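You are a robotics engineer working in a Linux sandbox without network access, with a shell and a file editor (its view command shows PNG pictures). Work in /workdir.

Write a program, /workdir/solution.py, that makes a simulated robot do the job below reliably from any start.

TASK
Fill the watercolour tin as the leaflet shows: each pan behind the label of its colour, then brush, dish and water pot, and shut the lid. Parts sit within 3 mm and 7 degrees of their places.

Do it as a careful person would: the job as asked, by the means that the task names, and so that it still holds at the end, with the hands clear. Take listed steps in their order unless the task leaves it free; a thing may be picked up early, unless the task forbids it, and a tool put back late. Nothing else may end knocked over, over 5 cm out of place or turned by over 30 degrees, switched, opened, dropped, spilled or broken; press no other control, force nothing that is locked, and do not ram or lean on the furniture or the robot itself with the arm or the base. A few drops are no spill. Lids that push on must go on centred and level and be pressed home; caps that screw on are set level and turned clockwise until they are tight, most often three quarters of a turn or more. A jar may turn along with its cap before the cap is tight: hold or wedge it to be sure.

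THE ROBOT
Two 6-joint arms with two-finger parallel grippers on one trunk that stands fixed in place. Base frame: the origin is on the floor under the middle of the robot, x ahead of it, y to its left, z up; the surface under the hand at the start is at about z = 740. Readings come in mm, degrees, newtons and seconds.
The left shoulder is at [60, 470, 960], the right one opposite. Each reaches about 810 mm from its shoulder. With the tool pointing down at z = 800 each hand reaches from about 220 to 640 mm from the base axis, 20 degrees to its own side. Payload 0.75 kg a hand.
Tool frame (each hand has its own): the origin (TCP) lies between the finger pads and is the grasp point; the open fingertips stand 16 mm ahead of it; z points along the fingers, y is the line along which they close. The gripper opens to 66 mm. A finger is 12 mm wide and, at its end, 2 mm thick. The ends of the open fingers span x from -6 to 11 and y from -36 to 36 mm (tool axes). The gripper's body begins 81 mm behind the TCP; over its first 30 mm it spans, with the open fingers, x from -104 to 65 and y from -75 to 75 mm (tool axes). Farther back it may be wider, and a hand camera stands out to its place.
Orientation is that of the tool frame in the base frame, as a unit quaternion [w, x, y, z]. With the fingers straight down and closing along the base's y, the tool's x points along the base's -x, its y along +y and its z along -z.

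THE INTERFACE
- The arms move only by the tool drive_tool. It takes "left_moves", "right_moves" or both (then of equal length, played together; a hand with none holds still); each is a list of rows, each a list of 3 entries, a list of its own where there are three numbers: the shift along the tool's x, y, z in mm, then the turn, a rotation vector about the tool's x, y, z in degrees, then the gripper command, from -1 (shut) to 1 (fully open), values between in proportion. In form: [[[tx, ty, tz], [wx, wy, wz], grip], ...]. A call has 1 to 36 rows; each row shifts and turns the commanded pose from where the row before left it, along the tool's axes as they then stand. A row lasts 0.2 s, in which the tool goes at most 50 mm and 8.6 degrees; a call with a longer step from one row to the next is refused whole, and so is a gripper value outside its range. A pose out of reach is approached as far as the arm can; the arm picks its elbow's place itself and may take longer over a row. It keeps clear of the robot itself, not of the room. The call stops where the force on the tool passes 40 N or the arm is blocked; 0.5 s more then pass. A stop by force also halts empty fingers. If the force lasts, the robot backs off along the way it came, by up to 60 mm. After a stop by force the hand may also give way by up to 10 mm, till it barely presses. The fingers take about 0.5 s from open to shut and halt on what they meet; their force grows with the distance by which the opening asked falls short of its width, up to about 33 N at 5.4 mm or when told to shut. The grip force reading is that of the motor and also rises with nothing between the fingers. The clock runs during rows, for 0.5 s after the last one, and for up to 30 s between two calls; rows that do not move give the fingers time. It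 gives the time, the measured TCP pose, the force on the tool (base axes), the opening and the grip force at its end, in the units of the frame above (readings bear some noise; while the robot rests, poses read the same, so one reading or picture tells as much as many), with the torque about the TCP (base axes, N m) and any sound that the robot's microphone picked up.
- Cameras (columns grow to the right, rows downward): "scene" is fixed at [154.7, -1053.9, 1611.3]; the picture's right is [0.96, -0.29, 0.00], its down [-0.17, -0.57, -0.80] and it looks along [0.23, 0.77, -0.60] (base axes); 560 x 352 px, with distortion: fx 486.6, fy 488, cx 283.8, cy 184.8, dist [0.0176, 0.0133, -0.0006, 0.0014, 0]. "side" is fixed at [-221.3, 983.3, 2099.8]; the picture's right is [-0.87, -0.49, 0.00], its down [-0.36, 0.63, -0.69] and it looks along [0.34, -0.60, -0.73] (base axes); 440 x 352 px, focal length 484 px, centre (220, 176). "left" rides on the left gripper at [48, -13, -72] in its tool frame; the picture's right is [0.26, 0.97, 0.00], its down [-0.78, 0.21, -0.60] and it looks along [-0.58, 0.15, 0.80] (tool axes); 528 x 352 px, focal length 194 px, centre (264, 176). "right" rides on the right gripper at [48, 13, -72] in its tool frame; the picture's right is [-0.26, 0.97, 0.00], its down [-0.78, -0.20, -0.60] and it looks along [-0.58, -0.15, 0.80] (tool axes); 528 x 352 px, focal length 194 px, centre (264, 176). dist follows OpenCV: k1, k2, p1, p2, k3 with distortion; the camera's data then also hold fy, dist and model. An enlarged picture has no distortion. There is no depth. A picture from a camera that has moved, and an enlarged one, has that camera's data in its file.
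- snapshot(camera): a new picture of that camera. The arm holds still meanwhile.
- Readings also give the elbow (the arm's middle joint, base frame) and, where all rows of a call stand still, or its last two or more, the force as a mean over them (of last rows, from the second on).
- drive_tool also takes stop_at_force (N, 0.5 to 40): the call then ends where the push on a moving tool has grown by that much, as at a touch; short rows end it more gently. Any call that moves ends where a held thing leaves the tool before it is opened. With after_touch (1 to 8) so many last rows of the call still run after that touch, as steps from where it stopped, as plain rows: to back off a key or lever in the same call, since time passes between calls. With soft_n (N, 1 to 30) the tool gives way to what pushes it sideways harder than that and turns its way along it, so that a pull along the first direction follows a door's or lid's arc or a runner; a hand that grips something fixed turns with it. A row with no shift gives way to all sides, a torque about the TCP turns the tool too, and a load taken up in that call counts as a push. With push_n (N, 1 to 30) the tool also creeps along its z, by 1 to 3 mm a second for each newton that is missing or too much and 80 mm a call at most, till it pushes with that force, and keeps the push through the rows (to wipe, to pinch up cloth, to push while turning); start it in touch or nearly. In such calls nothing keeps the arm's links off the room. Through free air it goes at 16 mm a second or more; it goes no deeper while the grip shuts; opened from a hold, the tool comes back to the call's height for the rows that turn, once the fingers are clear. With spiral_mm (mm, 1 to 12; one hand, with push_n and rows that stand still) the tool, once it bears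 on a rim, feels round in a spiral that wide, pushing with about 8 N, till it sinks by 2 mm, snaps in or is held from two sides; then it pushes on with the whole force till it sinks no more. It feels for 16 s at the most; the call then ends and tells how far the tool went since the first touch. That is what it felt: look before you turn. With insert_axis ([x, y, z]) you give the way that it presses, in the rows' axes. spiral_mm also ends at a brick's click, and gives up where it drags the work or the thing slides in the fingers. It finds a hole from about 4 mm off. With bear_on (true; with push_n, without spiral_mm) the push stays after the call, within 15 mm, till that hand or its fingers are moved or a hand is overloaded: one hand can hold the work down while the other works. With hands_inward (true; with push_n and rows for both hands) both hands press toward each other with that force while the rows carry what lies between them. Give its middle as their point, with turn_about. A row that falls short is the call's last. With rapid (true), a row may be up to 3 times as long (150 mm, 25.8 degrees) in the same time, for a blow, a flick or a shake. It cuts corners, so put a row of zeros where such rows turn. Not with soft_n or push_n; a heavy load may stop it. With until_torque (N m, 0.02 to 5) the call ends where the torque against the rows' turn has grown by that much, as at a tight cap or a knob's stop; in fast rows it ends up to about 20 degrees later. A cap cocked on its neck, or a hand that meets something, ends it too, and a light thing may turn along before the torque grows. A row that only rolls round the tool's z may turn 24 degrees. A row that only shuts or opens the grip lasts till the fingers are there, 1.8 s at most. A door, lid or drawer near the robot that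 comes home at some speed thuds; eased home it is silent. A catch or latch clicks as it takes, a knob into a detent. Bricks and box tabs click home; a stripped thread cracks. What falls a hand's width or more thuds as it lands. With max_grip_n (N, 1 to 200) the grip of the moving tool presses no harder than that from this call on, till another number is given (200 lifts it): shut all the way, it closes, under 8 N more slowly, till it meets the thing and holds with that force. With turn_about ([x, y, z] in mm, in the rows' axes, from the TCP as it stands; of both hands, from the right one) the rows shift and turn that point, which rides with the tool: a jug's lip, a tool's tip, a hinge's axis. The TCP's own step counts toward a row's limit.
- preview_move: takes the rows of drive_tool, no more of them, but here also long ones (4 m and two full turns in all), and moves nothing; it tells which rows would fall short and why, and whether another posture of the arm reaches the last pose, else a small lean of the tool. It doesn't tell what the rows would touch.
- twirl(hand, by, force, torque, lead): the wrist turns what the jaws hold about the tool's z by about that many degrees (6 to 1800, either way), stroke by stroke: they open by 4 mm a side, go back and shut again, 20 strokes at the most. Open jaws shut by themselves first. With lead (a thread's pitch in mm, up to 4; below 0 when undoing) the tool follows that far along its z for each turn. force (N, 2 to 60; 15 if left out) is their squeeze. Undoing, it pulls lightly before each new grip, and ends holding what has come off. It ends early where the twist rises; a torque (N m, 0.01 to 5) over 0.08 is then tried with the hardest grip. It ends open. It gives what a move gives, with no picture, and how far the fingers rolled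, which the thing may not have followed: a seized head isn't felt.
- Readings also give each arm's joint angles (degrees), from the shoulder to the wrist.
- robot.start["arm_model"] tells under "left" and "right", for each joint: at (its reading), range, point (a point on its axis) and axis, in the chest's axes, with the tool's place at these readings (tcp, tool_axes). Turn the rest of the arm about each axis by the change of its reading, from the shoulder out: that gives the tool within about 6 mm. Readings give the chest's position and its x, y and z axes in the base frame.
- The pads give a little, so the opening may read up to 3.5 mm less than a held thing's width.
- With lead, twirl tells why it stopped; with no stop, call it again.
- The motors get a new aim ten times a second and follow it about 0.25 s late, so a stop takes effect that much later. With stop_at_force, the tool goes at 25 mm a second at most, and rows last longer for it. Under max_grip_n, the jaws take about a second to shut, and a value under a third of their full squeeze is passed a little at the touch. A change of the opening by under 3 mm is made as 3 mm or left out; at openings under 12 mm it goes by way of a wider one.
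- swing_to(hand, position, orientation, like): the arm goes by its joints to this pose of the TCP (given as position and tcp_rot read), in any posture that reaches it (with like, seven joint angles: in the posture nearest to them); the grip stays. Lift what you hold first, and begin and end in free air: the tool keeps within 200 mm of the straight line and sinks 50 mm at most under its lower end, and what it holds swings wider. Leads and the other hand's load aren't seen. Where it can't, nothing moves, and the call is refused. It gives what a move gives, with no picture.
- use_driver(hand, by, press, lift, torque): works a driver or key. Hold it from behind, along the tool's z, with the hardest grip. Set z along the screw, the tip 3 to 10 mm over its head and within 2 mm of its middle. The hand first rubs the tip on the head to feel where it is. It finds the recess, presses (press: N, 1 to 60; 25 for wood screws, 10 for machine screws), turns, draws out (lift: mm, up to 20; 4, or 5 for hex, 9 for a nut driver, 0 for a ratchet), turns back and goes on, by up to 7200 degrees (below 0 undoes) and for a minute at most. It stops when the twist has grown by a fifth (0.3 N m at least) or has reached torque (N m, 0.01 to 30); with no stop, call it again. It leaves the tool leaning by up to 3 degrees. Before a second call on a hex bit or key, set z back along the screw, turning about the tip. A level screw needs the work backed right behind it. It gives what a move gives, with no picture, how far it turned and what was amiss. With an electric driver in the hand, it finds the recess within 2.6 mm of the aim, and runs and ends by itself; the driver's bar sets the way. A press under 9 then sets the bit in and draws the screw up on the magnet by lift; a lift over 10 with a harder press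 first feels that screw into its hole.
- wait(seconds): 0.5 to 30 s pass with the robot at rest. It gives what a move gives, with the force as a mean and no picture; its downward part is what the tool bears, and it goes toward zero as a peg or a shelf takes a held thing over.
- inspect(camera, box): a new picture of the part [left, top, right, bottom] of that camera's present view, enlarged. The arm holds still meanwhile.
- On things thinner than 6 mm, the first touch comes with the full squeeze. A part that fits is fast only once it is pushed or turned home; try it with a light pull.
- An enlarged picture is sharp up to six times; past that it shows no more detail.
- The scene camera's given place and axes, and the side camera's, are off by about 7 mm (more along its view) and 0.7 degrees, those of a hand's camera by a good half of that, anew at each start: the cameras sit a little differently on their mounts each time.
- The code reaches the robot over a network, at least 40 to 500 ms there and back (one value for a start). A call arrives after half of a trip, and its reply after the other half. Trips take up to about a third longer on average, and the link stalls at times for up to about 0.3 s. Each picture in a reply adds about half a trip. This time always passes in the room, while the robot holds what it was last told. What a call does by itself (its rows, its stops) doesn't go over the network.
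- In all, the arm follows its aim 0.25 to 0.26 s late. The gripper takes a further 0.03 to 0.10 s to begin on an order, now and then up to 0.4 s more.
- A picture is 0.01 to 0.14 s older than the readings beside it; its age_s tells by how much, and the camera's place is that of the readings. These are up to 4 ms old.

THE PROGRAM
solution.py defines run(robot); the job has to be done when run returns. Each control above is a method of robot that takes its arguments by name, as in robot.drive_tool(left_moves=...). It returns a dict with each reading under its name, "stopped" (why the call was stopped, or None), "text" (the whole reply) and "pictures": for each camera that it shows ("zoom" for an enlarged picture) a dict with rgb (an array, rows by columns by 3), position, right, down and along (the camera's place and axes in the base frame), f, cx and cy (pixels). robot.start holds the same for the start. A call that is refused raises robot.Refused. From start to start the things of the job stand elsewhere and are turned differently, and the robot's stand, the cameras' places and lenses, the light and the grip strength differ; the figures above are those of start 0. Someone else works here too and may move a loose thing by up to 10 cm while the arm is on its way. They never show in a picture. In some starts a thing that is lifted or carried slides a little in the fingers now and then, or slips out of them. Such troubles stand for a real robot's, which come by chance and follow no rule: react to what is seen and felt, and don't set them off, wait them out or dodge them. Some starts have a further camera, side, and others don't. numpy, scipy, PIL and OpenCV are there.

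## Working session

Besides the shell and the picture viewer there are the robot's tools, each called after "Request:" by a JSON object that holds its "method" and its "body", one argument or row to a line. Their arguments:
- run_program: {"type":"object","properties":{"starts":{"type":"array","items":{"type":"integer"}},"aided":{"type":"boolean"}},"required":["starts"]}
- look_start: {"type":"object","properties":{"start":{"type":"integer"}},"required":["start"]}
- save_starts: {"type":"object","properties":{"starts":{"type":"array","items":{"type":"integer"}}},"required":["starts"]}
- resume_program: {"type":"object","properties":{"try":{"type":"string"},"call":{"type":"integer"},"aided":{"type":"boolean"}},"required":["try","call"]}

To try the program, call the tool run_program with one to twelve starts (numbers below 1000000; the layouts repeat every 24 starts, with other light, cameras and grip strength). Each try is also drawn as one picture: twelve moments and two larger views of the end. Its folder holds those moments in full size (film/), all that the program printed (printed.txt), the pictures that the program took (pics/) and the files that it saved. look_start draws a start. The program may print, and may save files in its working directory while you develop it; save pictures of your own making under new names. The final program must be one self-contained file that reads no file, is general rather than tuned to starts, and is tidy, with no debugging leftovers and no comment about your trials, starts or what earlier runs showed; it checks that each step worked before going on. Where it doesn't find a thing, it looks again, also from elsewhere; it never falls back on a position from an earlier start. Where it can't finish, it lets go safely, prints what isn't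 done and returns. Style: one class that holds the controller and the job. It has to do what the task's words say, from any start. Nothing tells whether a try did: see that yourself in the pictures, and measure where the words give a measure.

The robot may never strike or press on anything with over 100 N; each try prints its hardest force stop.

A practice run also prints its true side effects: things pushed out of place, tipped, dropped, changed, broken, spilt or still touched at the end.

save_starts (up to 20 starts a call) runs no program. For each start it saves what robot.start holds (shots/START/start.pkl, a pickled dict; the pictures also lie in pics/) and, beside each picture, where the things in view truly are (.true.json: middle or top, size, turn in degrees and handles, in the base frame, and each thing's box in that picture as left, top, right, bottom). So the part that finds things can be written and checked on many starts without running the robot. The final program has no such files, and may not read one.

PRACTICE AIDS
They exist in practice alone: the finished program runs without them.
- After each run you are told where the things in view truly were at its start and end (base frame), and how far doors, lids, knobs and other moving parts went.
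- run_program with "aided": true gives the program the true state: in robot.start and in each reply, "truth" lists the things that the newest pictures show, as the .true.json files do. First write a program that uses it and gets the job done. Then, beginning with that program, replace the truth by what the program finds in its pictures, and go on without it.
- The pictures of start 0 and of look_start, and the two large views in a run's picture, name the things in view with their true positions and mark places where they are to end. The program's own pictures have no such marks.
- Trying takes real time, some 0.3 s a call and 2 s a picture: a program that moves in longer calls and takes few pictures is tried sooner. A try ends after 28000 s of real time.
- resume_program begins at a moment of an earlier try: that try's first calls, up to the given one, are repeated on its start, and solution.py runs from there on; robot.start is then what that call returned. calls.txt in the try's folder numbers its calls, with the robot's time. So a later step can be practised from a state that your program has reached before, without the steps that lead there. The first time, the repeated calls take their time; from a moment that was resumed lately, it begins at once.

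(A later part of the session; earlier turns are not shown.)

```bash
cd /workdir; sed -n 1,480p job.py
```

```text
"""Fills the watercolour tin with its ten pans, brush, dish and water pot, and shuts the lid.

Poses are 4 x 4 matrices in mm and degrees. A hand's frame lies between its fingertips, a part's in the middle
of its top, and the tin's in the middle of its insert, with x along the rows and y toward the hinge.
An edge model is an array of rows: a point, the edge's direction there, and the direction to its brighter side.
"""
from itertools import product
from types import SimpleNamespace

import cv2
import numpy as np
from numpy.linalg import inv, norm
from scipy.optimize import least_squares, linear_sum_assignment
from scipy.spatial.transform import Rotation


def turn(vector):
    return Rotation.from_rotvec(np.radians(vector)).as_matrix()


def turn_of(matrix):
    return np.degrees(Rotation.from_matrix(matrix[:3, :3]).as_rotvec())


def frame(place=(0, 0, 0), rotation=None):
    pose = np.eye(4)
    pose[:3, 3] = place
    if rotation is not None:
        pose[:3, :3] = rotation
    return pose


def frames(vectors):
    """Poses from rows of three turns and three shifts."""
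    poses = np.tile(np.eye(4), (len(vectors), 1, 1))
    poses[:, :3, :3], poses[:, :3, 3] = turn(vectors[:, :3]), vectors[:, 3:]
    return poses


def level(place, yaw):
    return frame(place, turn([0, 0, yaw]))


def yaw_of(pose):
    return np.degrees(np.arctan2(pose[1, 0], pose[0, 0]))


def tilt_of(pose):
    return np.degrees(np.arccos(min(abs(pose[2, 2]), 1)))


def raised(pose, height):
    return frame([0, 0, height]) @ pose


def carry(pose, points):
    return np.asarray(points, float) @ pose[:3, :3].T + pose[:3, 3]


def carry_edges(pose, edges):
    return np.hstack([carry(pose, edges[:, :3]), edges[:, 3:6] @ pose[:3, :3].T, edges[:, 6:] @ pose[:3, :3].T])


def gap(a, b):
    return norm(a[:3, 3] - b[:3, 3]), norm(turn_of(inv(a) @ b))


def blend(a, b, share):
    return frame(a[:3, 3] + share * (b[:3, 3] - a[:3, 3]), a[:3, :3] @ turn(share * turn_of(inv(a) @ b)))


def between(a, b, step, angle=8.):
    count = int(max(np.array(gap(a, b)) / [step, angle])) + 1
    return [blend(a, b, (k + 1) / count) for k in range(count)]


def pointing_down(yaw, lean=0, roll=0):
    """A hand's rotation; it leans toward the side of its camera and rolls toward a finger."""
    return turn([0, 0, yaw]) @ turn([roll, 0, 0]) @ np.diag([-1., 1, -1]) @ turn([0, -lean, 0])


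def lattice(xs, ys, zs):
    return np.array(list(product(xs, ys, zs)), float)


def corners(length, width, height):
    return lattice((-length / 2, length / 2), (-width / 2, width / 2), (0, -height))


def distance_to_box(points, pose, size):
    beyond = np.abs(carry(inv(pose), points) + [0, 0, size[2] / 2]) - np.array(size) / 2
    return (norm(beyond.clip(0), axis=1) + beyond.max(1).clip(None, 0)).min()


def line(a, b, bright, count, margin=.1):
    a, b = np.array(a, float), np.array(b, float)
    points = a + np.linspace(margin, 1 - margin, count)[:, None] * (b - a)
    return np.hstack([points, np.tile(np.r_[(b - a) / norm(b - a), bright], (count, 1))])


def rectangle(x, y, length, width, out, counts=(10, 6), margin=.12):
    a, b = length / 2, width / 2
    return np.vstack([edge for s in (-1, 1) for edge in (
        line([x - a, y + s * b, 0], [x + a, y + s * b, 0], [0, s * out, 0], counts[0], margin),
        line([x + s * a, y - b, 0], [x + s * a, y + b, 0], [s * out, 0, 0], counts[1], 1.4 * margin))])


def circle(x, y, radius, count=36):
    a = np.arange(count) * 2 * np.pi / count
    c, s, zero = np.cos(a), np.sin(a), 0 * a
    return np.c_[x + radius * c, y + radius * s, zero, -s, c, zero, c, s, zero]


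def wall_edges(eye):
    edges = rectangle(0, 0, 258.6, 154.6, -1, (50, 40), .03)
    slant = ((eye - edges[:, :3]) * edges[:, 6:]).sum(1) / eye[2]
    edges[slant < 0, 2] = 3.7
    return edges[slant < 1]


def pot_edges(eye):
    edges = circle(0, 0, 16, 96)
    edges[edges[:, 6:8] @ eye[:2] > 16, 2] = -5
    return edges


def brush_edges(eye):
    """The outline of the barrel, which shows a pixel too small, and the two ends of the ferrule."""
    around = np.arctan2(eye[1], eye[2] + 6)
    edges = []
    for s in (-1, 1):
        out = np.array([0, s * np.cos(around), -s * np.sin(around)])
        edges.append(line(6 * out + [-60, 0, -6], 6 * out + [36, 0, -6], out, 40, .06))
    for x, radius, bright, count in ((-60.5, 5.2, -1, 20), (35.8, 5.1, 1, 14), (46.4, 2.85, -1, 30)):
        a = around + np.linspace(-.9, .9, count) + np.pi * (eye[0] < x < 0)
        c, s, zero = np.cos(a), np.sin(a), 0 * a
        edges.append(np.c_[zero + x, radius * s, radius * c - 6, zero, c, -s, zero + bright, zero, zero])
    edges = np.vstack(edges)
    edges[:100, :3] -= edges[:100, 6:] * norm(edges[:100, :3] - eye, axis=1)[:, None] / 310
    return edges


def face_edges(eye):
    """The balloons on the lid and its outline, in the frame of its hinge, without the front with the catch."""
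    edges = [carry_edges(frame([x, y, FACE]), circle(0, 0, 14, 16) * [1, 1.15, 1, 1, 1, 1, -1, -1, 1])
             for x, y in BALLOONS]
    for height, out in ((FACE, 1), (2, -1)):
        ring = carry_edges(frame([0, -79.5, height]), rectangle(0, 0, 260.4, 156.6, 1, (30, 30), .05))
        sight, ring[:, 8] = eye - ring[:, :3], out
        outline = ((sight * ring[:, 6:])[:, :2].sum(1) > 0) != (sight[:, 2] * out > 0)
        edges.append(ring[outline & (ring[:, 7] >= 0)])
    return np.vstack(edges)


def sample(image, pixels):
    flat = (pixels.reshape(-1, 2) - .5).astype('f4')
    padded = np.concatenate([flat, np.zeros((4096 - len(flat) % 4096, 2), 'f4')]).reshape(-1, 4096, 2)
    values = cv2.remap(image, padded, None, cv2.INTER_LINEAR, borderValue=(np.nan,) * 4)
    return values.reshape((-1,) + image.shape[2:])[:len(flat)].reshape(pixels.shape[:-1] + image.shape[2:])


def chroma(rgb):
    log = np.log(np.asarray(rgb, 'f4') + 15)
    return np.stack([log[..., 0] - log[..., 1], log[..., 2] - (log[..., 0] + log[..., 1]) / 2], -1)


def colour_misfit(seen, paint):
    """How badly a paint explains a seen colour, allowing for shade and for bluish glare."""
    light, glare = np.meshgrid(np.geomspace(.2, 3, 40), np.linspace(0, 1, 50) ** 2.5)
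    shown = 255 * (light[..., None] * (np.array(paint) / 255) ** 2.2 + glare[..., None] * [.88, 1, 1.13]) ** (1 / 2.2)
    return (norm(shown - seen, axis=2) + 18 * glare + 8 * np.abs(np.log(light))).min()


TABLE, BOARD, INSERT, TRAVEL, OVER_LID = 740., 749., 750.3, 790., 940.
REACH = 585.
TIPS = frame([3.9, 0, 14.4])
JOINTS = [0, 1, 3, 4, 5, 6]
FINGER = np.array([[x, y, -z] for z, y, back, front in (
    (-1.6, 0, -5, 5), (-1.6, 2, -5, 5), (7, 5, -7, 6), (14, 8, -10, 8), (25, 13, -15, 10), (45, 23, -24, 14))
    for x in (back, 0, front)], float)
FINGER_BLOCKS = (((5, 0, 0), (-5, 0, 0), (5, 2, 0), (14, 23, -45), (14, 0, -45), (-24, 3, -50), (-24, 30, -50)),
                 [*lattice((-120, 6), (10, 58), (-52, -70)), (6, 18, -40), (6, 56, -40)])
BODY = np.vstack([lattice((-32, 0, 32), range(-75, 76, 15), (-95, -125)),
                  lattice(range(-104, -32, 15), range(-40, 41, 20), (-95, -125)),
                  lattice((35, 50, 65), range(-30, 31, 15), (-80, -110))])

COLOURS = dict(blue=(31, 62, 152), teal=(16, 130, 126), green=(52, 130, 46), brown=(82, 49, 28), white=(190, 192, 192),
               yellow=(178, 152, 10), orange=(184, 81, 14), red=(148, 29, 33), pink=(177, 88, 126),
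               purple=(89, 47, 131))
WELLS = {name: ((i % 5 - 2) * 50.9, (-1.8, -46.8)[i // 5]) for i, name in enumerate(COLOURS)}
SLOTS = dict(WELLS, brush=(-60.1, 51.8), dish=(42.1, 51.8), pot=(99.2, 51.8))
TIN_EDGES = np.vstack([rectangle(x, y, 48.2, 29.2, 1) for x, y in WELLS.values()]
                      + [rectangle(x, y - 22.57, 45.7, 10.87, 1, (10, 2), .2)
                         for name, (x, y) in WELLS.items() if name != 'white']
                      + [rectangle(*SLOTS['brush'], 122.6, 12.9, 1, (20, 3), .15),
                         rectangle(*SLOTS['dish'], 45.2, 35.3, 1, margin=.2), circle(*SLOTS['pot'], 16.5)])
TIN_PAINT = np.array(
    [[x + dx, y - 22.57 + dy, 0, *COLOURS[name]] for name, (x, y) in WELLS.items()
     for dx in (-19, -14, 14, 19) for dy in (-3, 3)]
    + [[x + dx, y + dy, 0, 200, 200, 200] for x, y in WELLS.values()
       for dx, dy in ((-14, -15.5), (14, -15.5), (25.4, -22.5), (25.4, 0))]
    + [[x, y, 0, 200, 200, 200] for x in range(-120, 121, 20) for y in (20, 30, 72)], float)
TIN_WALLS = ([(frame([0, y, 3.7]), (264, 3, 14)) for y in (-78, 78)]
             + [(frame([x, 0, 3.7]), (3, 159, 14)) for x in (-130.5, 130.5)])
HINGE, FACE = (0, 79, 3.7), 16
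LID_OPEN, LID_RAISED, LID_SIZE = 135, 66, (264, 166, 17.5)
BALLOONS = {(-73.4, -48.2): (200, 62, 72), (-36.7, -56): (230, 115, 65), (0, -48.2): (215, 185, 50),
            (36.7, -56): (50, 145, 150), (73.4, -48.2): (215, 105, 155)}
LID_PAINT = np.array(
    [[x + dx, y + dy, FACE, *paint] for (x, y), paint in BALLOONS.items() for dx in (-5, 5) for dy in (-7, 7)]
    + [[x, y, FACE, 75, 65, 72] for x in range(-110, 111, 44) for y in (-135, -100, -17)])
FORKS = ((105, 60, 8), (80, 60, 8), (105, 48, 8), (105, 60, -10), (105, 48, -10), (80, 60, 20), (60, 60, 20),
         (60, 60, 28), (105, 40, -20))
RIM = rectangle(0, 0, 47.35, 28.2, -1, (20, 12)), rectangle(0, 0, 44.9, 25.75, 1, (20, 12))
HALF_TURNS = [level((0, 0, 0), yaw) for yaw in (0, 180)]
QUARTER_TURNS = [level((0, 0, 0), yaw) for yaw in (0, 180, 90, 270)]
ALL_TURNS = [level((0, 0, 0), yaw) for yaw in range(0, 360, 30)]
ROLLS = [frame([0, 0, -6], turn([roll, 0, 0])) @ frame([0, 0, 6]) for roll in (0, 10, -10, 20, -20, 30, -30)]

# top: usual height when loose; seat: height of the top over the insert when home; grip: where the fingertips go;
# sides: the ways it can be taken; alike: the turns that leave it looking the same; patch: where its colour shows.
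PAN = SimpleNamespace(
    size=(47, 28, 14), top=BOARD + 12, seat=7.7, grip=(0, 0, -7.5), alike=HALF_TURNS, period=180,
    sides=QUARTER_TURNS + [frame([x, 0, 0]) @ side for x in (-10, 10) for side in HALF_TURNS],
    free=np.ones(6), edges=lambda eye: np.vstack(RIM), tone=lambda rgb: rgb.min(2),
    patch=lattice(range(-16, 17, 4), (-8, 0, 8), (-1,)))
PALE_PAN = SimpleNamespace(**dict(vars(PAN), edges=lambda eye: RIM[0]))
DISH = SimpleNamespace(
    size=(44, 34.4, 15), top=BOARD + 13, seat=7, grip=(0, 0, -7.5), sides=QUARTER_TURNS, alike=HALF_TURNS,
    period=180, free=np.ones(6), edges=lambda eye: rectangle(0, 0, 44.3, 34.5, -1, (28, 20), .15),
    tone=lambda rgb: (rgb @ [-.7, 0, 1] + 60).clip(0), patch=lattice(range(-18, 19, 4), (-13, 0, 13), (0,)))
POT = SimpleNamespace(
    size=(32, 32, 19), top=BOARD + 17, seat=12.2, grip=(0, 0, -8), sides=ALL_TURNS, alike=ALL_TURNS, period=1,
    free=np.array([1, 1, 0, 1, 1, 1]), edges=pot_edges, tone=lambda rgb: rgb.max(2),
    patch=lattice(range(-9, 10, 3), (-9, 0, 9), (0,)))
BRUSH = SimpleNamespace(
    size=(120, 12, 12), top=BOARD + 16, seat=8.7, grip=(-4, 0, -8), alike=ROLLS, period=360, edges=brush_edges,
    sides=[roll @ level([-7, 0, 0], yaw) for roll in ROLLS[:5] for yaw in (0, 180)],
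    free=np.array([0, 1, 1, 1, 1, 1]), tone=lambda rgb: 150 * (rgb[..., 1] + 8.) / (rgb[..., 0] + 8.),
    patch=lattice(range(-50, 31, 8), (-2, 0, 2), (-1,)))
REVERSED = level([-24.6, 0, 0], 180)
# The white pan is the last of the pans, as an empty well looks much like it.
PARTS = ([(name, PAN, paint) for name, paint in COLOURS.items() if name != 'white']
         + [('white', PAN, COLOURS['white']), ('brush', BRUSH, (100, 42, 48)), ('dish', DISH, (76, 105, 125)),
            ('pot', POT, (62, 66, 70))])


class Trouble(Exception):
    """A step did not work out."""


class Job:
    def __init__(self, robot):
        self.robot = robot
        self.random = np.random.default_rng(0)
        self.arms = [self.make_arm(name, side) for name, side in (('left', 1), ('right', -1))]
        self.arm = self.arms[1]
        self.tin = level([450, -30, INSERT], -90)
        self.surveyed = self.mat = None
        self.lid_angle = LID_OPEN
        self.ready = self.full = self.pressed = self.shut = False
        self.parts = [SimpleNamespace(name=name, kind=kind, paint=paint, slot=frame([*SLOTS[name], kind.seat]),
                                      pose=None, colour=None, last=None, rest=None, misses=[], seated=False, relays=0,
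                                      tries=0)
                      for name, kind, paint in PARTS]

    # Kinematics

    def make_arm(self, name, side):
        start = self.robot.start
        model, chest = start['arm_model'][name], np.array(start['chest position'])
        axes = np.array(model['axis'])[JOINTS]
        arm = SimpleNamespace(
            name=name, side=side, axes=axes / norm(axes, axis=1)[:, None],
            points=np.array(model['point'])[JOINTS] + chest, zero=np.array(model['at'])[JOINTS],
            limits=np.array(model['range'])[JOINTS],
            home=frame(model['tcp'] + chest, Rotation.from_matrix(np.array(model['tool_axes']).T).as_matrix()),
            base=np.eye(4), offset=np.zeros(6), white=np.full(3, 200.), grip=1., part=None, hold=None, parked=False,
            lag=np.array([[.1, 1., .85, .12, .2, .2], [-.1, -.3, -.15, -.12, -.2, -.2]]))
        self.read(arm, start)
        picture = start['pictures'][name]
        axes = Rotation.from_matrix(np.c_[picture['right'], picture['down'], picture['along']]).as_matrix()
        arm.eye = inv(arm.tool @ TIPS) @ frame(picture['position'], axes)
        return arm

    @staticmethod
    def forward(arm, joints):
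        pose, columns = np.eye(4), []
        for axis, point, spin in zip(arm.axes, arm.points, turn(arm.axes * (joints - arm.zero)[:, None])):
            columns.append((pose[:3, :3] @ axis, carry(pose, point)))
            pose = pose @ frame(point - spin @ point, spin)
        pose = pose @ arm.home
        axes, points = np.array(columns).transpose(1, 0, 2)
        return pose, np.vstack([np.radians(np.cross(axes, pose[:3, 3] - points)).T, axes.T])

    def inverse(self, arm, tool, joints):
        for _ in range(40):
            pose, jacobian = self.forward(arm, joints)
            error = np.r_[tool[:3, 3] - pose[:3, 3], turn_of(tool @ inv(pose))]
            if norm(error) < .003:
                return joints
            step = np.linalg.solve(jacobian.T @ jacobian + 1e-3 * np.eye(6), jacobian.T @ error)
            joints = joints + step * min(1, 20 / np.abs(step).max())
        raise Trouble('a pose is out of reach')

    def hand(self, arm, joints=None):
        """Where the fingertips truly are at these joint readings."""
        return arm.base @ self.forward(arm, (arm.joints if joints is None else joints) + arm.offset)[0] @ TIPS

    def joints_for(self, arm, hand, near=None):
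        if near is None:
            towards = hand[:3, 3] - arm.points[1]
            waist = -arm.side * np.degrees(np.arctan2(towards[1], towards[0]))
            near = np.array([waist, 25, 70, 0, 75, (arm.side * yaw_of(hand) + waist) % 360 - 180])
        return self.inverse(arm, inv(arm.base) @ hand @ inv(TIPS), near + arm.offset) - arm.offset

    @staticmethod
    def wrist(arm, hand):
        """From the shoulder to the wrist."""
        return carry(hand, [0, 0, -200] - TIPS[:3, 3]) - carry(arm.base, arm.points[1])

    def reaches(self, arm, hand, limit=REACH, margin=10):
        if not 260 < norm(self.wrist(arm, hand)) < limit:
            return False
        try:
            joints = self.joints_for(arm, hand)
        except Trouble:
            return False
        return joints[4] > 12 and min((joints - arm.limits[:, 0]).min(), (arm.limits[:, 1] - joints).min()) > margin

    def within_reach(self, arm, hand):
        wrist = self.wrist(arm, hand)
        share = np.sqrt(max((REACH + 8) ** 2 - wrist[2] ** 2, 0)) / norm(wrist[:2])
        return frame([*(wrist[:2] * min(share - 1, 0)), 0]) @ hand

    # Moving

    def read(self, arm, reply):
        arm.tool = frame(reply[arm.name + '_position'],
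                         Rotation.from_quat(np.roll(reply[arm.name + '_tcp_rot'], -1)).as_matrix())
        arm.joints = self.inverse(arm, arm.tool, np.array(reply[arm.name + '_joint angles'])[JOINTS])
        arm.opening = reply[arm.name + '_opening']

    def anchor(self, arm):
        """Sets the commanded pose, which is not reported, to a known one."""
        quaternion = np.roll(Rotation.from_matrix(arm.tool[:3, :3]).as_quat(), 1)
        arm.command = arm.tool
        try:
            self.read(arm, self.robot.swing_to(hand=arm.name, position=arm.tool[:3, 3].tolist(),
                                               orientation=quaternion.tolist(),
                                               like=np.insert(arm.joints, 2, 0).tolist()))
        except self.robot.Refused:
            self.read(arm, self.robot.wait(seconds=.5))

    def drive(self, arm, commands, rest=0):
        rows = []
        for command in commands:
            for pose in between(arm.command, command, 49, 8.5):
                step = inv(arm.command) @ pose
                rows.append([step[:3, 3].round(1).tolist(), turn_of(step).round(2).tolist(), arm.grip])
                arm.command = arm.command @ frame(rows[-1][0], turn(rows[-1][1]))
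        rows += [[[0, 0, 0], [0, 0, 0], arm.grip]] * rest
        for first in range(0, len(rows), 36):
            reply = self.robot.drive_tool(**{arm.name + '_moves': rows[first:first + 36]})
            self.read(arm, reply)
            if reply['stopped']:
                raise Trouble('the %s arm was stopped: %s' % (arm.name, reply['stopped']))

    def aim(self, arm, joints, way):
        """The command that brings the joints there against sag and friction, moving each the given way."""
        wrist = self.wrist(arm, self.hand(arm, joints))
        backward, forward = arm.lag + np.outer([.0029, .0013], [0, norm(wrist[:2]), 0, 0, 0, 0])
        return self.forward(arm, joints - (backward + forward) / 2 - way * (forward - backward) / 2)[0]

    def move(self, arm, *goals, step=35.):
        pose, joints, commands = self.hand(arm), arm.joints, []
        for goal in goals:
            for pose in between(pose, goal, step):
                wanted = self.joints_for(arm, pose, joints)
                way, joints = np.clip((wanted - joints) / .2, -1, 1), wanted
                commands.append(self.aim(arm, joints, way))
        self.drive(arm, commands + [commands[-1], self.aim(arm, joints, 0)])
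        if gap(self.hand(arm), pose)[0] > 25:
            raise Trouble('the %s arm did not arrive' % arm.name)

    def ease(self, arm, goal, learn=.3, brief=False):
        """A short, exact move that ends slowly, or a brief one that keeps up its push. Returns its miss."""
        joints = self.joints_for(arm, goal, arm.joints)
        way = np.clip((joints - arm.joints) / .04, -1, 1)
        start, end = arm.command, self.aim(arm, joints, way)
        count = 7 + int(gap(start, end)[0] / 15)
        shares = 1 - (1 - np.arange(1, count + 2).clip(0, count) / count) ** 2.5
        self.drive(arm, between(start, end, 6) if brief else
                   [blend(start, end, share) for share in shares] + [self.aim(arm, joints, 0)])
        moved = np.flatnonzero(np.abs(way) == 1)
        arm.lag[(way[moved] > 0).astype(int), moved] += learn * (arm.joints - joints)[moved].clip(-.6, .6)
        return (self.hand(arm) - goal)[:3, 3]

    def lower(self, arm, goal, clear, last):
        """Steers the hand down to a last height over a pose, or till it meets something, which it cannot above clear.
        Returns the height left."""
        for _ in range(3):
            aim = height = (self.hand(arm) - goal)[2, 3]
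            while height > last + .8 and height - aim < 4:
                aim = min(aim, height) - min(height - last, 2.5)
                height = aim + self.ease(arm, raised(goal, aim), .35 * (aim > clear), brief=True)[2]
            if height > last - 1:
                break
            self.ease(arm, raised(goal, last + .5))
        self.drive(arm, [self.aim(arm, arm.joints, 0)])
        return height

    def set_opening(self, arm, opening, rest=3):
        arm.grip = float(np.clip(opening / 33 - 1, -1, 1))
        self.drive(arm, [], rest)

    def hinge(self, angle):
        return self.tin @ frame(HINGE, turn([-angle, 0, 0]))

    def lid(self, angle):
        """The middle of the lid's outer face."""
        return self.hinge(angle) @ frame([0, -LID_SIZE[1] / 2, LID_SIZE[2]])

    @staticmethod
    def hull(hand, opening):
        finger = FINGER + [0, opening / 2, 0]
        return carry(hand, np.vstack([finger, finger * [1, -1, 1], BODY]))

    def travel(self, arm, goal):
        """Goes to a pose as low as the open lid allows, so that a part that slips has not far to fall."""
        self.engage(arm)
        start = self.hand(arm)
        spin = self.hand(arm, (arm.joints + self.joints_for(arm, goal)) / 2)[:3, :3]
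        routes = []
        for height, detour in ((0, 0), (0, 60), (50, 0), (50, 60), (110, 0), (150, 60)):
            first, last = (raised(pose, max(TRAVEL + height - pose[2, 3], 0)) for pose in (start, goal))
            middle = frame((first + last)[:3, 3] / 2 - detour * self.tin[:3, 1], spin)
            route = [self.within_reach(arm, pose) for pose in (first, middle, last)] + [goal]
            room = min(self.room_by_lid(arm, pose) for a, b in zip(route[:2], route[1:]) for pose in between(a, b, 15))
            routes.append((min(room, 25, self.room_by_lid(arm, goal) - 1), -len(routes), route))
        self.move(arm, *max(routes)[2])

    def room_by_lid(self, arm, hand):
        points = self.hull(hand, arm.opening)
        if arm.part:
            points = np.vstack([points, carry(hand @ arm.hold, corners(*arm.part.kind.size))])
        return distance_to_box(points, self.lid(self.lid_angle), LID_SIZE)

    def engage(self, arm):
        for other in self.arms:
            if other is not arm and not other.parked:
                self.park(other)
        self.arm, arm.parked = arm, False

    def park(self, arm):
        self.arm = arm
        start, goal = self.hand(arm), frame([330, 450 * arm.side, 960], pointing_down(0))
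        first = self.within_reach(arm, raised(start, max(900 - start[2, 3], 0)))
        spin = self.hand(arm, (arm.joints + self.joints_for(arm, goal)) / 2)[:3, :3]
        self.move(arm, first, self.within_reach(arm, frame((first + goal)[:3, 3] / 2, spin)), goal)
        arm.parked = True

    def nearest_arm(self, place):
        return min(self.arms, key=lambda arm: norm(place - arm.points[1]))

    # Pictures

    def look(self, arm, points=None, zoom=2.):
        if points is None:
            picture = self.robot.snapshot(camera=arm.name)['pictures'][arm.name]
        else:
            whole = self.robot.start['pictures'][arm.name]
            size = np.array(whole['rgb'].shape[1::-1])
            seen = carry(inv(self.hand(arm) @ arm.eye), points)
            pixels = seen[:, :2] / seen[:, 2:] * whole['f']
            middle = (pixels.min(0) + pixels.max(0) + size) / 2
            corner = np.clip(middle - size / zoom / 2, 0, size - size / zoom)
            box = np.r_[corner, corner + size / zoom].round().astype(int).tolist()
            picture = self.robot.inspect(camera=arm.name, box=box)['pictures']['zoom']
        hand = self.hand(arm)
```

```bash
cd /workdir; sed -n 480,900p job.py
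```

```text
        hand = self.hand(arm)
        return SimpleNamespace(rgb=picture['rgb'], f=picture['f'], centre=np.array([picture['cx'], picture['cy']]),
                               hand=hand, camera=hand @ arm.eye, opening=arm.opening, white=arm.white)

    def look_at(self, arm, kind, pose, zoom=2.):
        return self.look(arm, carry(pose, corners(*kind.size)), 1.4 if kind is BRUSH else zoom)

    def look_from_above(self, arm, target, distance, yaw, zoom=None, least_lean=0):
        sight = arm.eye[:3, :3] @ [0, -.55, 1]
        axis = np.cross(target - arm.points[1], [0, 0, 1])
        for lean in range(least_lean, 52, 3):
            rotation = turn(lean * axis / norm(axis)) @ pointing_down(yaw)
            pose = frame(target - rotation @ (arm.eye[:3, 3] + distance * sight / norm(sight)), rotation)
            if self.reaches(arm, pose, REACH - 10) and self.room_by_lid(arm, pose) > 15:
                self.engage(arm)
                if not arm.part:
                    arm.grip = 1.
                self.travel(arm, pose)
                return self.look(arm, [target] if zoom else None, zoom)
        return None

    @staticmethod
    def project(view, poses, points):
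        poses = inv(view.camera) @ poses
        seen = np.asarray(points, float) @ np.swapaxes(poses[..., :3, :3], -1, -2) + poses[..., None, :3, 3]
        return seen[..., :2] / np.maximum(seen[..., 2:], 1) * view.f + view.centre

    def hidden(self, view, solids=(), holding=False):
        """The part of a picture that the fingers and the given solids cover."""
        solids, y = list(solids), view.opening / 2
        for s in (-1, 1):
            if not holding or s * carry(inv(view.hand), view.camera[:3, 3])[1] > y:
                solids += [(view.hand, (np.array(block) + [0, y, 0]) * [1, s, 1]) for block in FINGER_BLOCKS]
        mask = np.zeros(view.rgb.shape[:2], 'u1')
        for pose, points in solids:
            outline = cv2.convexHull(self.project(view, pose, points).clip(-9999, 9999).astype('i4'))
            cv2.fillConvexPoly(mask, outline, 1)
        return mask > 0

    @staticmethod
    def tone(view, kind=PAN):
        return cv2.GaussianBlur(kind.tone(view.rgb).astype('f4'), (0, 0), .7)

    def colours_at(self, view, pose, points):
        image = (view.rgb * 200. / view.white).astype('f4')
        image[self.hidden(view)] = np.nan
        return sample(image, self.project(view, pose, points))

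    def colour_of(self, view, kind, pose):
        """The colour of a part where it has least glare, or None if too little of it shows."""
        seen = self.colours_at(view, pose, kind.patch)
        seen = seen[np.isfinite(seen).all(1)]
        if len(seen) < len(kind.patch) / 3:
            return None
        return np.median(seen[np.argsort(seen.min(1))[:len(seen) // 2]], 0)

    def in_sight(self, view, mask, pose, edges):
        return edges[sample(mask.astype('f4'), self.project(view, pose, edges[:, :3])) == 0]

    def find_edges(self, view, image, pose, edges, reach):
        at, ahead, aside = (self.project(view, pose, edges[:, :3] + .1 * d) for d in (0, edges[:, 3:6], edges[:, 6:]))
        along = (ahead - at) / (norm(ahead - at, axis=1)[:, None] + 1e-9)
        normal = along[:, ::-1] * [-1, 1]
        normal *= np.sign(((aside - at) * normal).sum(1))[:, None]
        steps = np.arange(-reach - 1.5, reach + 1.6, .5)
        across = at[:, None] + steps[:, None] * normal[:, None]
        profile = sum(sample(image, across + k * along[:, None]) for k in (-1.5, -.5, .5, 1.5)) / 4
        seen = np.isfinite(profile).all(1)
        profile = np.nan_to_num(profile)
        rise = profile[:, 4:] - profile[:, :-4]
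        contrast = (rise / ((profile[:, 4:] + profile[:, :-4]) / 2 + 10))[:, 1:-1]
        peak = (rise[:, 1:-1] >= rise[:, :-2]) & (rise[:, 1:-1] > rise[:, 2:]) & (contrast > .035)
        score = peak * np.sqrt(contrast.clip(0, .35)) * np.exp(-.5 * (steps[3:-3] / reach) ** 2)
        best, rows = score.argmax(1), np.arange(len(edges))
        a, b, c = (rise[rows, best + k] for k in range(3))
        shift = steps[best + 3] + .25 * (a - c) / np.minimum(a - 2 * b + c, -1e-6)
        return at + shift[:, None] * normal, normal, seen & (score[rows, best] > 0)

    def fit(self, view, image, guess, start, edges, reaches, spread):
        """Lays an edge model on a picture. Returns its pose and how many, and what share, of its points fit."""
        if len(edges) < 12:
            return start, 0, 0.
        x = np.r_[turn_of(inv(guess) @ start), (inv(guess) @ start)[:3, 3]]
        for reach in reaches:
            at, normal, found = self.find_edges(view, image, guess @ frames(x[None])[0], edges, reach)
            for _ in range(8):
                pixels = self.project(view, guess @ frames(x + .01 * np.eye(7, 6, -1)), edges[found, :3])
                misses, *nudged = ((pixels - at[found]) * normal[found]).sum(2)
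                slopes = (nudged - misses) / .01
                weighted = slopes / (1 + (misses / max(reach / 5, .4)) ** 2)
                x -= np.linalg.solve(weighted @ slopes.T + np.diag(spread ** -2.), weighted @ misses + x / spread ** 2)
        hits = int((np.abs(misses) < 1.3).sum())
        return guess @ frames(x[None])[0], hits, hits / len(edges)

    def contrast(self, view, image, poses, edges, width):
        bright, dark = (sample(image, self.project(view, poses, edges[:, :3] + s * width * edges[:, 6:]))
                        for s in (1, -1))
        return np.nan_to_num(np.log((bright + 10) / (dark + 10)).clip(-.4, .4)).mean(1)

    def search(self, score, pose, spread, count, pull=0.):
        """The best scoring pose around a guess, with a pull toward it; spread gives three turns and three shifts."""
        xs = self.random.normal(size=(count, 6)) * spread
        xs[0] = 0
        for k in range(9):
            scores = np.concatenate([score(pose @ frames(xs[i:i + 4000])) for i in range(0, len(xs), 4000)])
            scores = scores - pull * ((xs / np.maximum(spread, .01)) ** 2).sum(1)
            best = xs[np.argsort(-scores)[:25]]
            noise = self.random.normal(size=(400, 6)) * np.minimum(spread, [4, 4, 4, 10, 10, 10]) * .5 * .72 ** k
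            xs = np.vstack([best, best[self.random.integers(0, 25, 400)] + noise])
        return pose @ frames(best)[0], scores.max()

    def match(self, view, kind, guess, spread, pivot=None, guide=slice(None)):
        """The pose of a part near a guess and the share of its edges that fit. A held part turns about the pivot."""
        image, mask = self.tone(view, kind), self.hidden(view, holding=pivot is not None)
        spread = np.array(spread) * (kind.free if pivot is None else 1) + .01
        pivot = guess if pivot is None else pivot
        edges = carry_edges(inv(pivot) @ guess, kind.edges(carry(inv(guess), view.camera[:3, 3])))
        masked = np.where(mask, np.nan, image)
        pose, _ = self.search(lambda poses: self.contrast(view, masked, poses, edges[guide], .6), pivot, spread,
                              int(2000 + 200 * spread[3] ** 2))
        pose, hits, share = self.fit(view, image, pivot, pose, self.in_sight(view, mask, pose, edges), (4, 3, 2),
                                     spread / 3)
        return pose @ inv(pivot) @ guess, share * (hits >= 40)

    def see_part(self, view, kind, least, enough, *trials):
        """The pose of a part by the best of several matches, each with a handicap, or None if none fits."""
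        best = least, None
        for handicap, *trial in trials:
            if best[0] < enough:
                pose, share = self.match(view, kind, *trial)
                best = max(best, (share - handicap, pose), key=lambda fit: fit[0])
        return best[1]

    def see_seat(self, view, part):
        """The pose of a part at its slot, or None, and how much better it shows as home than as caught on the rim."""
        kind, slot, mask = part.kind, self.tin @ part.slot, self.hidden(view)
        image, depth, play = self.tone(view, kind), kind.size[2] - kind.seat, 4 if kind is POT else 1.2
        masked, edges = np.where(mask, np.nan, image), kind.edges(carry(inv(slot), view.camera[:3, 3]))
        rests = [(np.eye(4), [.4, .4, .7, .7, .7, .5]), (frame([0, 0, depth]), [.5, .5, 2, play, play, .5])]
        for side in ALL_TURNS if kind is POT else QUARTER_TURNS:
            slope = turn([0, -np.degrees(depth / (self.width(kind, side @ QUARTER_TURNS[2]) - 3)), 0])
            rests.append((side @ frame([1.5, 0, depth / 2], slope) @ inv(side), [1, 1, 1.5, 1.3, 1.3, .5]))
        home, *others = (self.search(lambda poses: self.contrast(view, masked, poses, edges, .6), slot @ rest,
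                                     np.array(spread), int(1000 * max(spread)), .004) for rest, spread in rests)
        caught = max(others, key=lambda fit: fit[1])
        margin = home[1] - caught[1] + .025 * (kind is POT)
        pose, least = (home[0], .58) if margin > -.015 else (caught[0], .72)
        _, hits, share = self.fit(view, image, pose, pose, self.in_sight(view, mask, pose, edges), (2,), np.full(6, .2))
        return pose if hits >= 40 and share > least else None, margin

    def bristles(self, view, pose):
        """How clearly the step from ferrule to bristles shows, which alone tells the ends of the brush apart."""
        edges = brush_edges(carry(inv(pose), view.camera[:3, 3]))[-30:]
        return self.contrast(view, np.where(self.hidden(view), np.nan, self.tone(view, BRUSH)), pose[None], edges, 3)[0]

    def paint_match(self, view, image, poses, paint):
        seen = sample(image, self.project(view, poses, paint[:, :3]))
        valid, wanted = np.isfinite(seen[..., :1]), chroma(paint[:, 3:] + 25)
        count = valid.sum(1, keepdims=True) + 1e-3
        seen = np.nan_to_num(seen)
        a = (seen - seen.sum(1, keepdims=True) / count) * valid
        b = (wanted - (wanted * valid).sum(1, keepdims=True) / count) * valid
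        match = (a * b).sum((1, 2)) / np.sqrt((a * a).sum((1, 2)) * (b * b).sum((1, 2)) + 9)
        return match * (count[:, 0, 0] / len(wanted)) ** .1

    def tin_edges(self, view, tin, solids):
        """The edges of the tin, and of the pans in it, that a picture shows."""
        seated = [part for part in self.parts if part.seated]
        covered = [*solids] + [(tin @ part.slot, corners(*part.kind.size[:2], part.kind.seat)) for part in seated]
        low = np.vstack([TIN_EDGES, wall_edges(carry(inv(tin), view.camera[:3, 3]))])
        rims = np.vstack([low[:0]] + [carry_edges(part.rest, RIM[part.name != 'white'][::2]) for part in seated
                                      if part.kind is PAN])
        masks = [cv2.dilate(self.hidden(view, things).astype('u1'), np.ones((5, 5))) for things in (covered, solids)]
        return np.vstack([self.in_sight(view, mask, tin, edges) for mask, edges in zip(masks, (low, rims))])

    def see_tin(self, view, tilt, yaw, shift, height, solids=()):
        """The pose of the tin, by the colours of its labels and then by its edges, or None if it is not there."""
        paint = np.vstack([TIN_PAINT] + [[[*point, *part.paint] for point in carry(part.slot, part.kind.patch[::4])]
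                                         for part in self.parts if part.seated and part.kind is PAN])
        image, colours = self.tone(view), chroma(cv2.GaussianBlur(view.rgb, (0, 0), 1))
        colours[self.hidden(view, solids)] = np.nan
        below = carry(inv(self.tin), carry(view.camera, [0, 0, 60])) * [1, 0, 0] + [0, -20, 0]
        pivot = frame(below.clip(-100, 100))
        guess = level([*carry(self.tin, pivot[:3, 3])[:2], INSERT], yaw_of(self.tin))
        rough, match = self.search(lambda poses: self.paint_match(view, colours, poses @ inv(pivot), paint), guess,
                                   np.array([tilt, tilt, yaw, shift, shift, height]), int(2500 + 10 * shift ** 2))

        def edges_at(pose):
            return carry_edges(inv(pivot), self.tin_edges(view, pose @ inv(pivot), solids))

        starts = []
        for start in (guess, rough):
            edges = edges_at(start)
            if len(edges) >= 30:
                edges = edges[::1 + len(edges) // 200]
                starts += [start, self.search(lambda poses: self.contrast(view, image, poses, edges, 1), start,
                                              np.array([tilt / 3, tilt / 3, 1.5, 3, 3, height / 2]), 4000)[0]]
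        best = 0, None
        for start in starts:
            edges = edges_at(start)
            pose, hits, share = self.fit(view, image, guess, start, edges, (5, 3, 2),
                                         np.array([tilt, tilt, 25, 50, 50, height]) / 3)
            painted, away = self.paint_match(view, colours, pose[None] @ inv(pivot), paint), gap(pose, guess)[0]
            if hits >= 30 and (share > .55 and painted > max(.6, .8 * match) or share > .8 and away < 6 and match < .8):
                score = share + 2 * self.contrast(view, image, pose[None], edges, 1)[0]
                best = max(best, (score - .02 * min(away / shift, 3) ** 2, pose @ inv(pivot)), key=lambda fit: fit[0])
        return best[1]

    def see_lid(self, view):
        """How far the lid stands open, by how far its white inner side reaches; leaning forward, that is shaded."""
        for angle in range(LID_OPEN, 80, -10):
            seen = self.colours_at(view, self.hinge(angle), lattice(range(-100, 101, 20), range(-146, -40, 8), (10,)))
            if (seen.min(1) > 140).sum() > 5 * (seen.min(1) <= 140).sum():
                return angle
        return LID_RAISED

    def see_face(self, view):
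        """The pose of the hinge by the picture on the lid, or None if that does not show."""
        colours = chroma(cv2.GaussianBlur(view.rgb, (0, 0), 1))
        colours[self.hidden(view)] = np.nan
        best = .8, None
        for angle in (0, 25, 45):
            hinge = frame(HINGE, turn([-angle, 0, 0]))
            tin, match = self.search(lambda poses: self.paint_match(view, colours, poses @ hinge, LID_PAINT),
                                     level([*self.tin[:2, 3], INSERT], yaw_of(self.tin)),
                                     np.array([0, 0, 9, 40, 40, 0]), 20000)
            pose = tin @ hinge
            for reaches in ((10, 7, 5), (5, 3, 2)):
                edges = self.in_sight(view, self.hidden(view), pose, face_edges(carry(inv(pose), view.camera[:3, 3])))
                pose, _, share = self.fit(view, self.tone(view, POT), tin @ hinge, pose, edges, reaches,
                                          np.array([10, .3, 5, 15, 15, 15]))
            best = max(best, (share * (match > .7), pose), key=lambda fit: fit[0])
        return best[1]

    def candidates(self, view, kind, middle, count):
        """The places in a picture where the outline of a kind of part fits best, with their scores."""
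        steps = np.arange(-220., 221)
        grid = np.stack([*np.meshgrid(middle[0] + steps, middle[1] + steps), np.full((441, 441), kind.top)], -1)
        image = np.where(self.hidden(view), np.nan, np.log(self.tone(view, kind) + 10))
        slopes = np.nan_to_num(np.gradient(sample(image, self.project(view, np.eye(4), grid))))
        slopes /= np.hypot(norm(slopes, axis=0), .06)
        best, yaws = np.zeros(grid.shape[:2]), np.zeros(grid.shape[:2])
        edges, half = kind.edges(np.array([0, 0, 300.])), int(kind.size[0] * .6)
        for yaw in range(0, kind.period, 3):
            spin = turn([0, 0, yaw])
            columns, rows = (edges[:, :3] @ spin.T + half).round().astype(int).T[:2]
            kernels = np.zeros((2, 2 * half + 1, 2 * half + 1), 'f4')
            np.add.at(kernels, (slice(None), rows, columns), (edges[:, 6:] @ spin.T).T[1::-1] / len(edges))
            score = sum(cv2.filter2D(slope, -1, kernel) for slope, kernel in zip(slopes, kernels))
            yaws[score > best], best = yaw, np.maximum(best, score)
        for _ in range(count):
            row, column = np.unravel_index(best.argmax(), best.shape)
            yield level(grid[row, column], yaws[row, column]), best[row, column]
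            cv2.circle(best, (int(column), int(row)), int(kind.size[0] / 2), 0, -1)

    # Calibration

    def calibrate_eye(self, arm):
        """Finds where the hand's camera sits by the fingertips that it shows."""
        view = self.look(arm, [self.hand(arm)[:3, 3]], 2.2)
        image, y = self.tone(view, POT), arm.opening / 2 - .26
        edges = np.vstack([edge for s in (-1, 1) for edge in (
            line([4.94, s * y, 0], [-4.94, s * y, 0], [0, -.7 * s, .7], 14),
            line([4.94, s * (y + 2), 0], [7.7, s * (y + 8.1), -14], [1, 0, .3], 14),
            line([-4.94, s * y, 0], [-9.84, s * (y + 1.33), -14], [-.5, -.85 * s, 0], 14))])
        pose, _ = self.search(lambda poses: self.contrast(view, image, poses, edges[::2], 1.2), view.hand,
                              np.array([0, 0, 0, 7, 7, 7]), 20000)
        pose, hits, _ = self.fit(view, image, view.hand, pose, edges, (6, 4, 3, 2), np.array([.2, .2, .2, 25, 25, 25]))
        return hits, inv(pose) @ view.camera

    def calibrate_joints(self, arm, sightings):
        """Finds the errors of the joint readings that make all sightings agree on one level tin."""
        def misses(x):
            tin, out = level([x[6], x[7], INSERT + x[9]], x[8]), [x[:6] / 3.5, [x[9] / .5]]
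            for joints, seen in sightings:
                pose = self.forward(arm, joints + x[:6])[0] @ TIPS
                error = inv(tin) @ pose @ seen
                out += [error[:3, 3], turn_of(error) / .3, (pose - self.forward(arm, joints)[0] @ TIPS)[:3, 3] / 12]
            return np.concatenate(out)

        tin = self.hand(arm, sightings[-1][0]) @ sightings[-1][1]
        x = least_squares(misses, np.r_[arm.offset, tin[:2, 3], yaw_of(tin), 0], loss='soft_l1').x
        arm.offset, self.tin = x[:6], level([x[6], x[7], INSERT], x[8])

    def grey_of(self, view, tin):
        """How the camera shows the neutral insert."""
        strip = lattice(range(-120, 121, 20), (20, 30), (0,))
        return np.nanmedian(self.colours_at(view, tin, strip), 0) * view.white / 200

    def calibrate(self, arm):
        eyes = []
        for x, y in ((410, 0), (410, 130), (330, 260), (330, -60)):
            if max((hits for hits, _ in eyes), default=0) < 70:
                self.look_from_above(arm, np.array([x, y * arm.side, INSERT]), 330, 0)
                eyes.append(self.calibrate_eye(arm))
        hits, arm.eye = max(eyes, key=lambda eye: eye[0])
        if hits < 50:
            raise Trouble('the %s camera does not show the fingertips' % arm.name)
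        for _ in range(3):
            view = self.survey_tin(arm)
            sightings = [(arm.joints, inv(view.hand) @ self.tin)]
            greys = [self.grey_of(view, self.tin)]
            self.calibrate_joints(arm, sightings)
            for x, distance, yaw, lean in ((60, 200, 90, 0), (10, 170, 90, 28), (60, 180, 45, 0)):
                view = self.look_from_above(arm, carry(self.tin, [-x * arm.side, -25, 0]), distance, -yaw * arm.side,
                                            least_lean=lean)
                if view:
                    tin = self.see_tin(view, 2, 3, 10, 6)
                    if tin is None or gap(tin, self.tin)[0] > 25:
                        break
                    sightings.append((arm.joints, inv(view.hand) @ tin))
                    greys.append(self.grey_of(view, tin))
                    self.calibrate_joints(arm, sightings)
            else:
                arm.white = np.nanmedian(greys, 0)
                return
        raise Trouble('the tin does not keep still')

    def prepare(self):
        """Calibrates both arms, makes them agree on where the tin stands and finds the parts beside it."""
        tins = []
        for arm in self.arms[::-1]:
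            arm.base = np.eye(4)
            self.calibrate(arm)
            tins.append(self.tin)
        for arm in self.arms[::-1] * 3:
            self.survey_tin(arm)
            seen = level([*self.tin[:2, 3], INSERT], yaw_of(self.tin))
            if gap(seen, tins[-2])[0] < 7:
                arm.base, self.tin = tins[-1] @ inv(seen), tins[-1]
                break
            tins.append(seen)
        self.survey_tin(arm)
        for side, x in product((arm.side, -arm.side), (390, 530)):
            self.scan_at(x, self.tin[1, 3] + 305 * side)
        self.ready = True

    # Finding things

    def survey_tin(self, arm):
        """Finds the tin from high above, wherever it stands, and keeps the picture of the mat around it."""
        for x, y in ((0, 0), (90, 0), (0, 110), (0, -110), (-90, 0), (0, 220), (0, -220)):
            target = np.array([self.tin[0, 3] + x - 85, self.tin[1, 3] + y, INSERT])
            view = self.look_from_above(arm, target, 320, yaw_of(self.tin) + 90 - 15 * arm.side)
            hinge = self.see_face(view) if view and self.full else None
            if hinge is not None:
                self.lid_angle = -np.degrees(np.arctan2(hinge[2, 1], hinge[2, 2]))
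                self.tin = level([*hinge[:2, 3], INSERT], yaw_of(hinge)) @ frame([0, -HINGE[1], 0])
                return view
            tin = self.see_tin(view, 2, 14, 60, 4, self.load(arm)) if view else None
            if tin is not None:
                self.tin, self.surveyed, self.mat = tin, tin, view
                self.lid_angle = self.see_lid(view) if self.full else LID_OPEN
                return view
        raise Trouble('the tin is not to be seen')

    def load(self, arm):
        return [(self.hand(arm) @ arm.hold, corners(*arm.part.kind.size))] if arm.part else []

    def over_tin(self, place, margin=0):
        x, y, _ = carry(inv(self.tin), place)
        return abs(x) < 135 + margin and -83 - margin < y < 200

    @staticmethod
    def missed_at(part, pose):
        return any(gap(pose, miss)[0] < 18 for miss in part.misses)

    def may_lie_at(self, part, pose):
        """Empty wells look much like parts, so the tin is searched only for a part that was lost over it."""
        return not self.over_tin(pose[:3, 3]) or part.last is not None and self.over_tin(part.last, 50)

    def scan(self, view, middle):
        """Notes the loose parts that a picture shows."""
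        loose = [part for part in self.parts if not part.seated]
        found = []
        for model, kind, count, least in ((PAN, PAN, 14, .42), (PALE_PAN, PAN, 20, .75), (DISH, DISH, 5, .72),
                                          (POT, POT, 4, .62), (BRUSH, BRUSH, 2, .62)):
            owners = [part for part in loose if part.kind is kind]
            for pose, score in self.candidates(view, model, middle, count) if owners else ():
                colour = self.colour_of(view, kind, pose) if score > least else None
                if colour is not None and any(colour_misfit(colour, part.paint) < 21 and self.may_lie_at(part, pose)
                                              for part in owners):
                    found.append(SimpleNamespace(kind=kind, pose=pose, colour=colour, trust=1.2, doubt=20 - 20 * score))
        things, taken = [], [self.tin @ part.slot for part in self.parts if part.seated]
        for thing in sorted(found, key=lambda thing: thing.doubt):
            others = [other.pose for other in things] + taken * (thing.kind is not BRUSH)
            if all(norm((thing.pose - other)[:2, 3]) > 23 for other in others):
                things.append(thing)
        self.name_things(things)

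    def name_things(self, things):
        """Gives each loose part the thing, newly seen or known, that has its colour."""
        loose, things = [part for part in self.parts if not part.seated], list(things)
        for part in loose:
            if part.pose is not None:
                same = [thing for thing in things if thing.kind is part.kind and gap(thing.pose, part.pose)[0] < 22]
                for thing in same:
                    thing.colour = min(thing.colour, part.colour, key=np.min)
                if not same:
                    things.append(SimpleNamespace(kind=part.kind, pose=part.pose, colour=part.colour, trust=1, doubt=6))
        costs = np.full((len(loose), len(things) + len(loose)), 50.)
        for (i, part), (k, thing) in product(enumerate(loose), enumerate(things)):
            possible = thing.kind is part.kind and self.may_lie_at(part, thing.pose)
            costs[i, k] = (thing.trust * colour_misfit(thing.colour, part.paint) + thing.doubt
                           + 12 * self.missed_at(part, thing.pose) + 99 * (not possible))
        for part, k in zip(loose, linear_sum_assignment(costs)[1]):
            part.pose, part.colour = (things[k].pose, things[k].colour) if k < len(things) else (None, None)

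    def scan_at(self, x, y, unrest=0.):
        """Scans a place; with unrest, from a viewpoint that is varied at random."""
        dx, dy, distance, yaw = unrest * self.random.uniform([-30, -30, -80, -15], [30, 30, 0, 45])
        target = np.array([x + dx, y + dy, BOARD])
        arm = self.nearest_arm(target)
        view = self.look_from_above(arm, target, 270 + distance, (yaw - 105) * arm.side, 1.5)
        if view:
            self.scan(view, target)

    def find(self, part):
        """Looks for a part, first around where it last was and then all over the table."""
        places = [(x, self.tin[1, 3] + y) for y in (305, -305, 200, -200, 420, -420, 90, -90) for x in (340, 540)]
        if part.last is not None:
```

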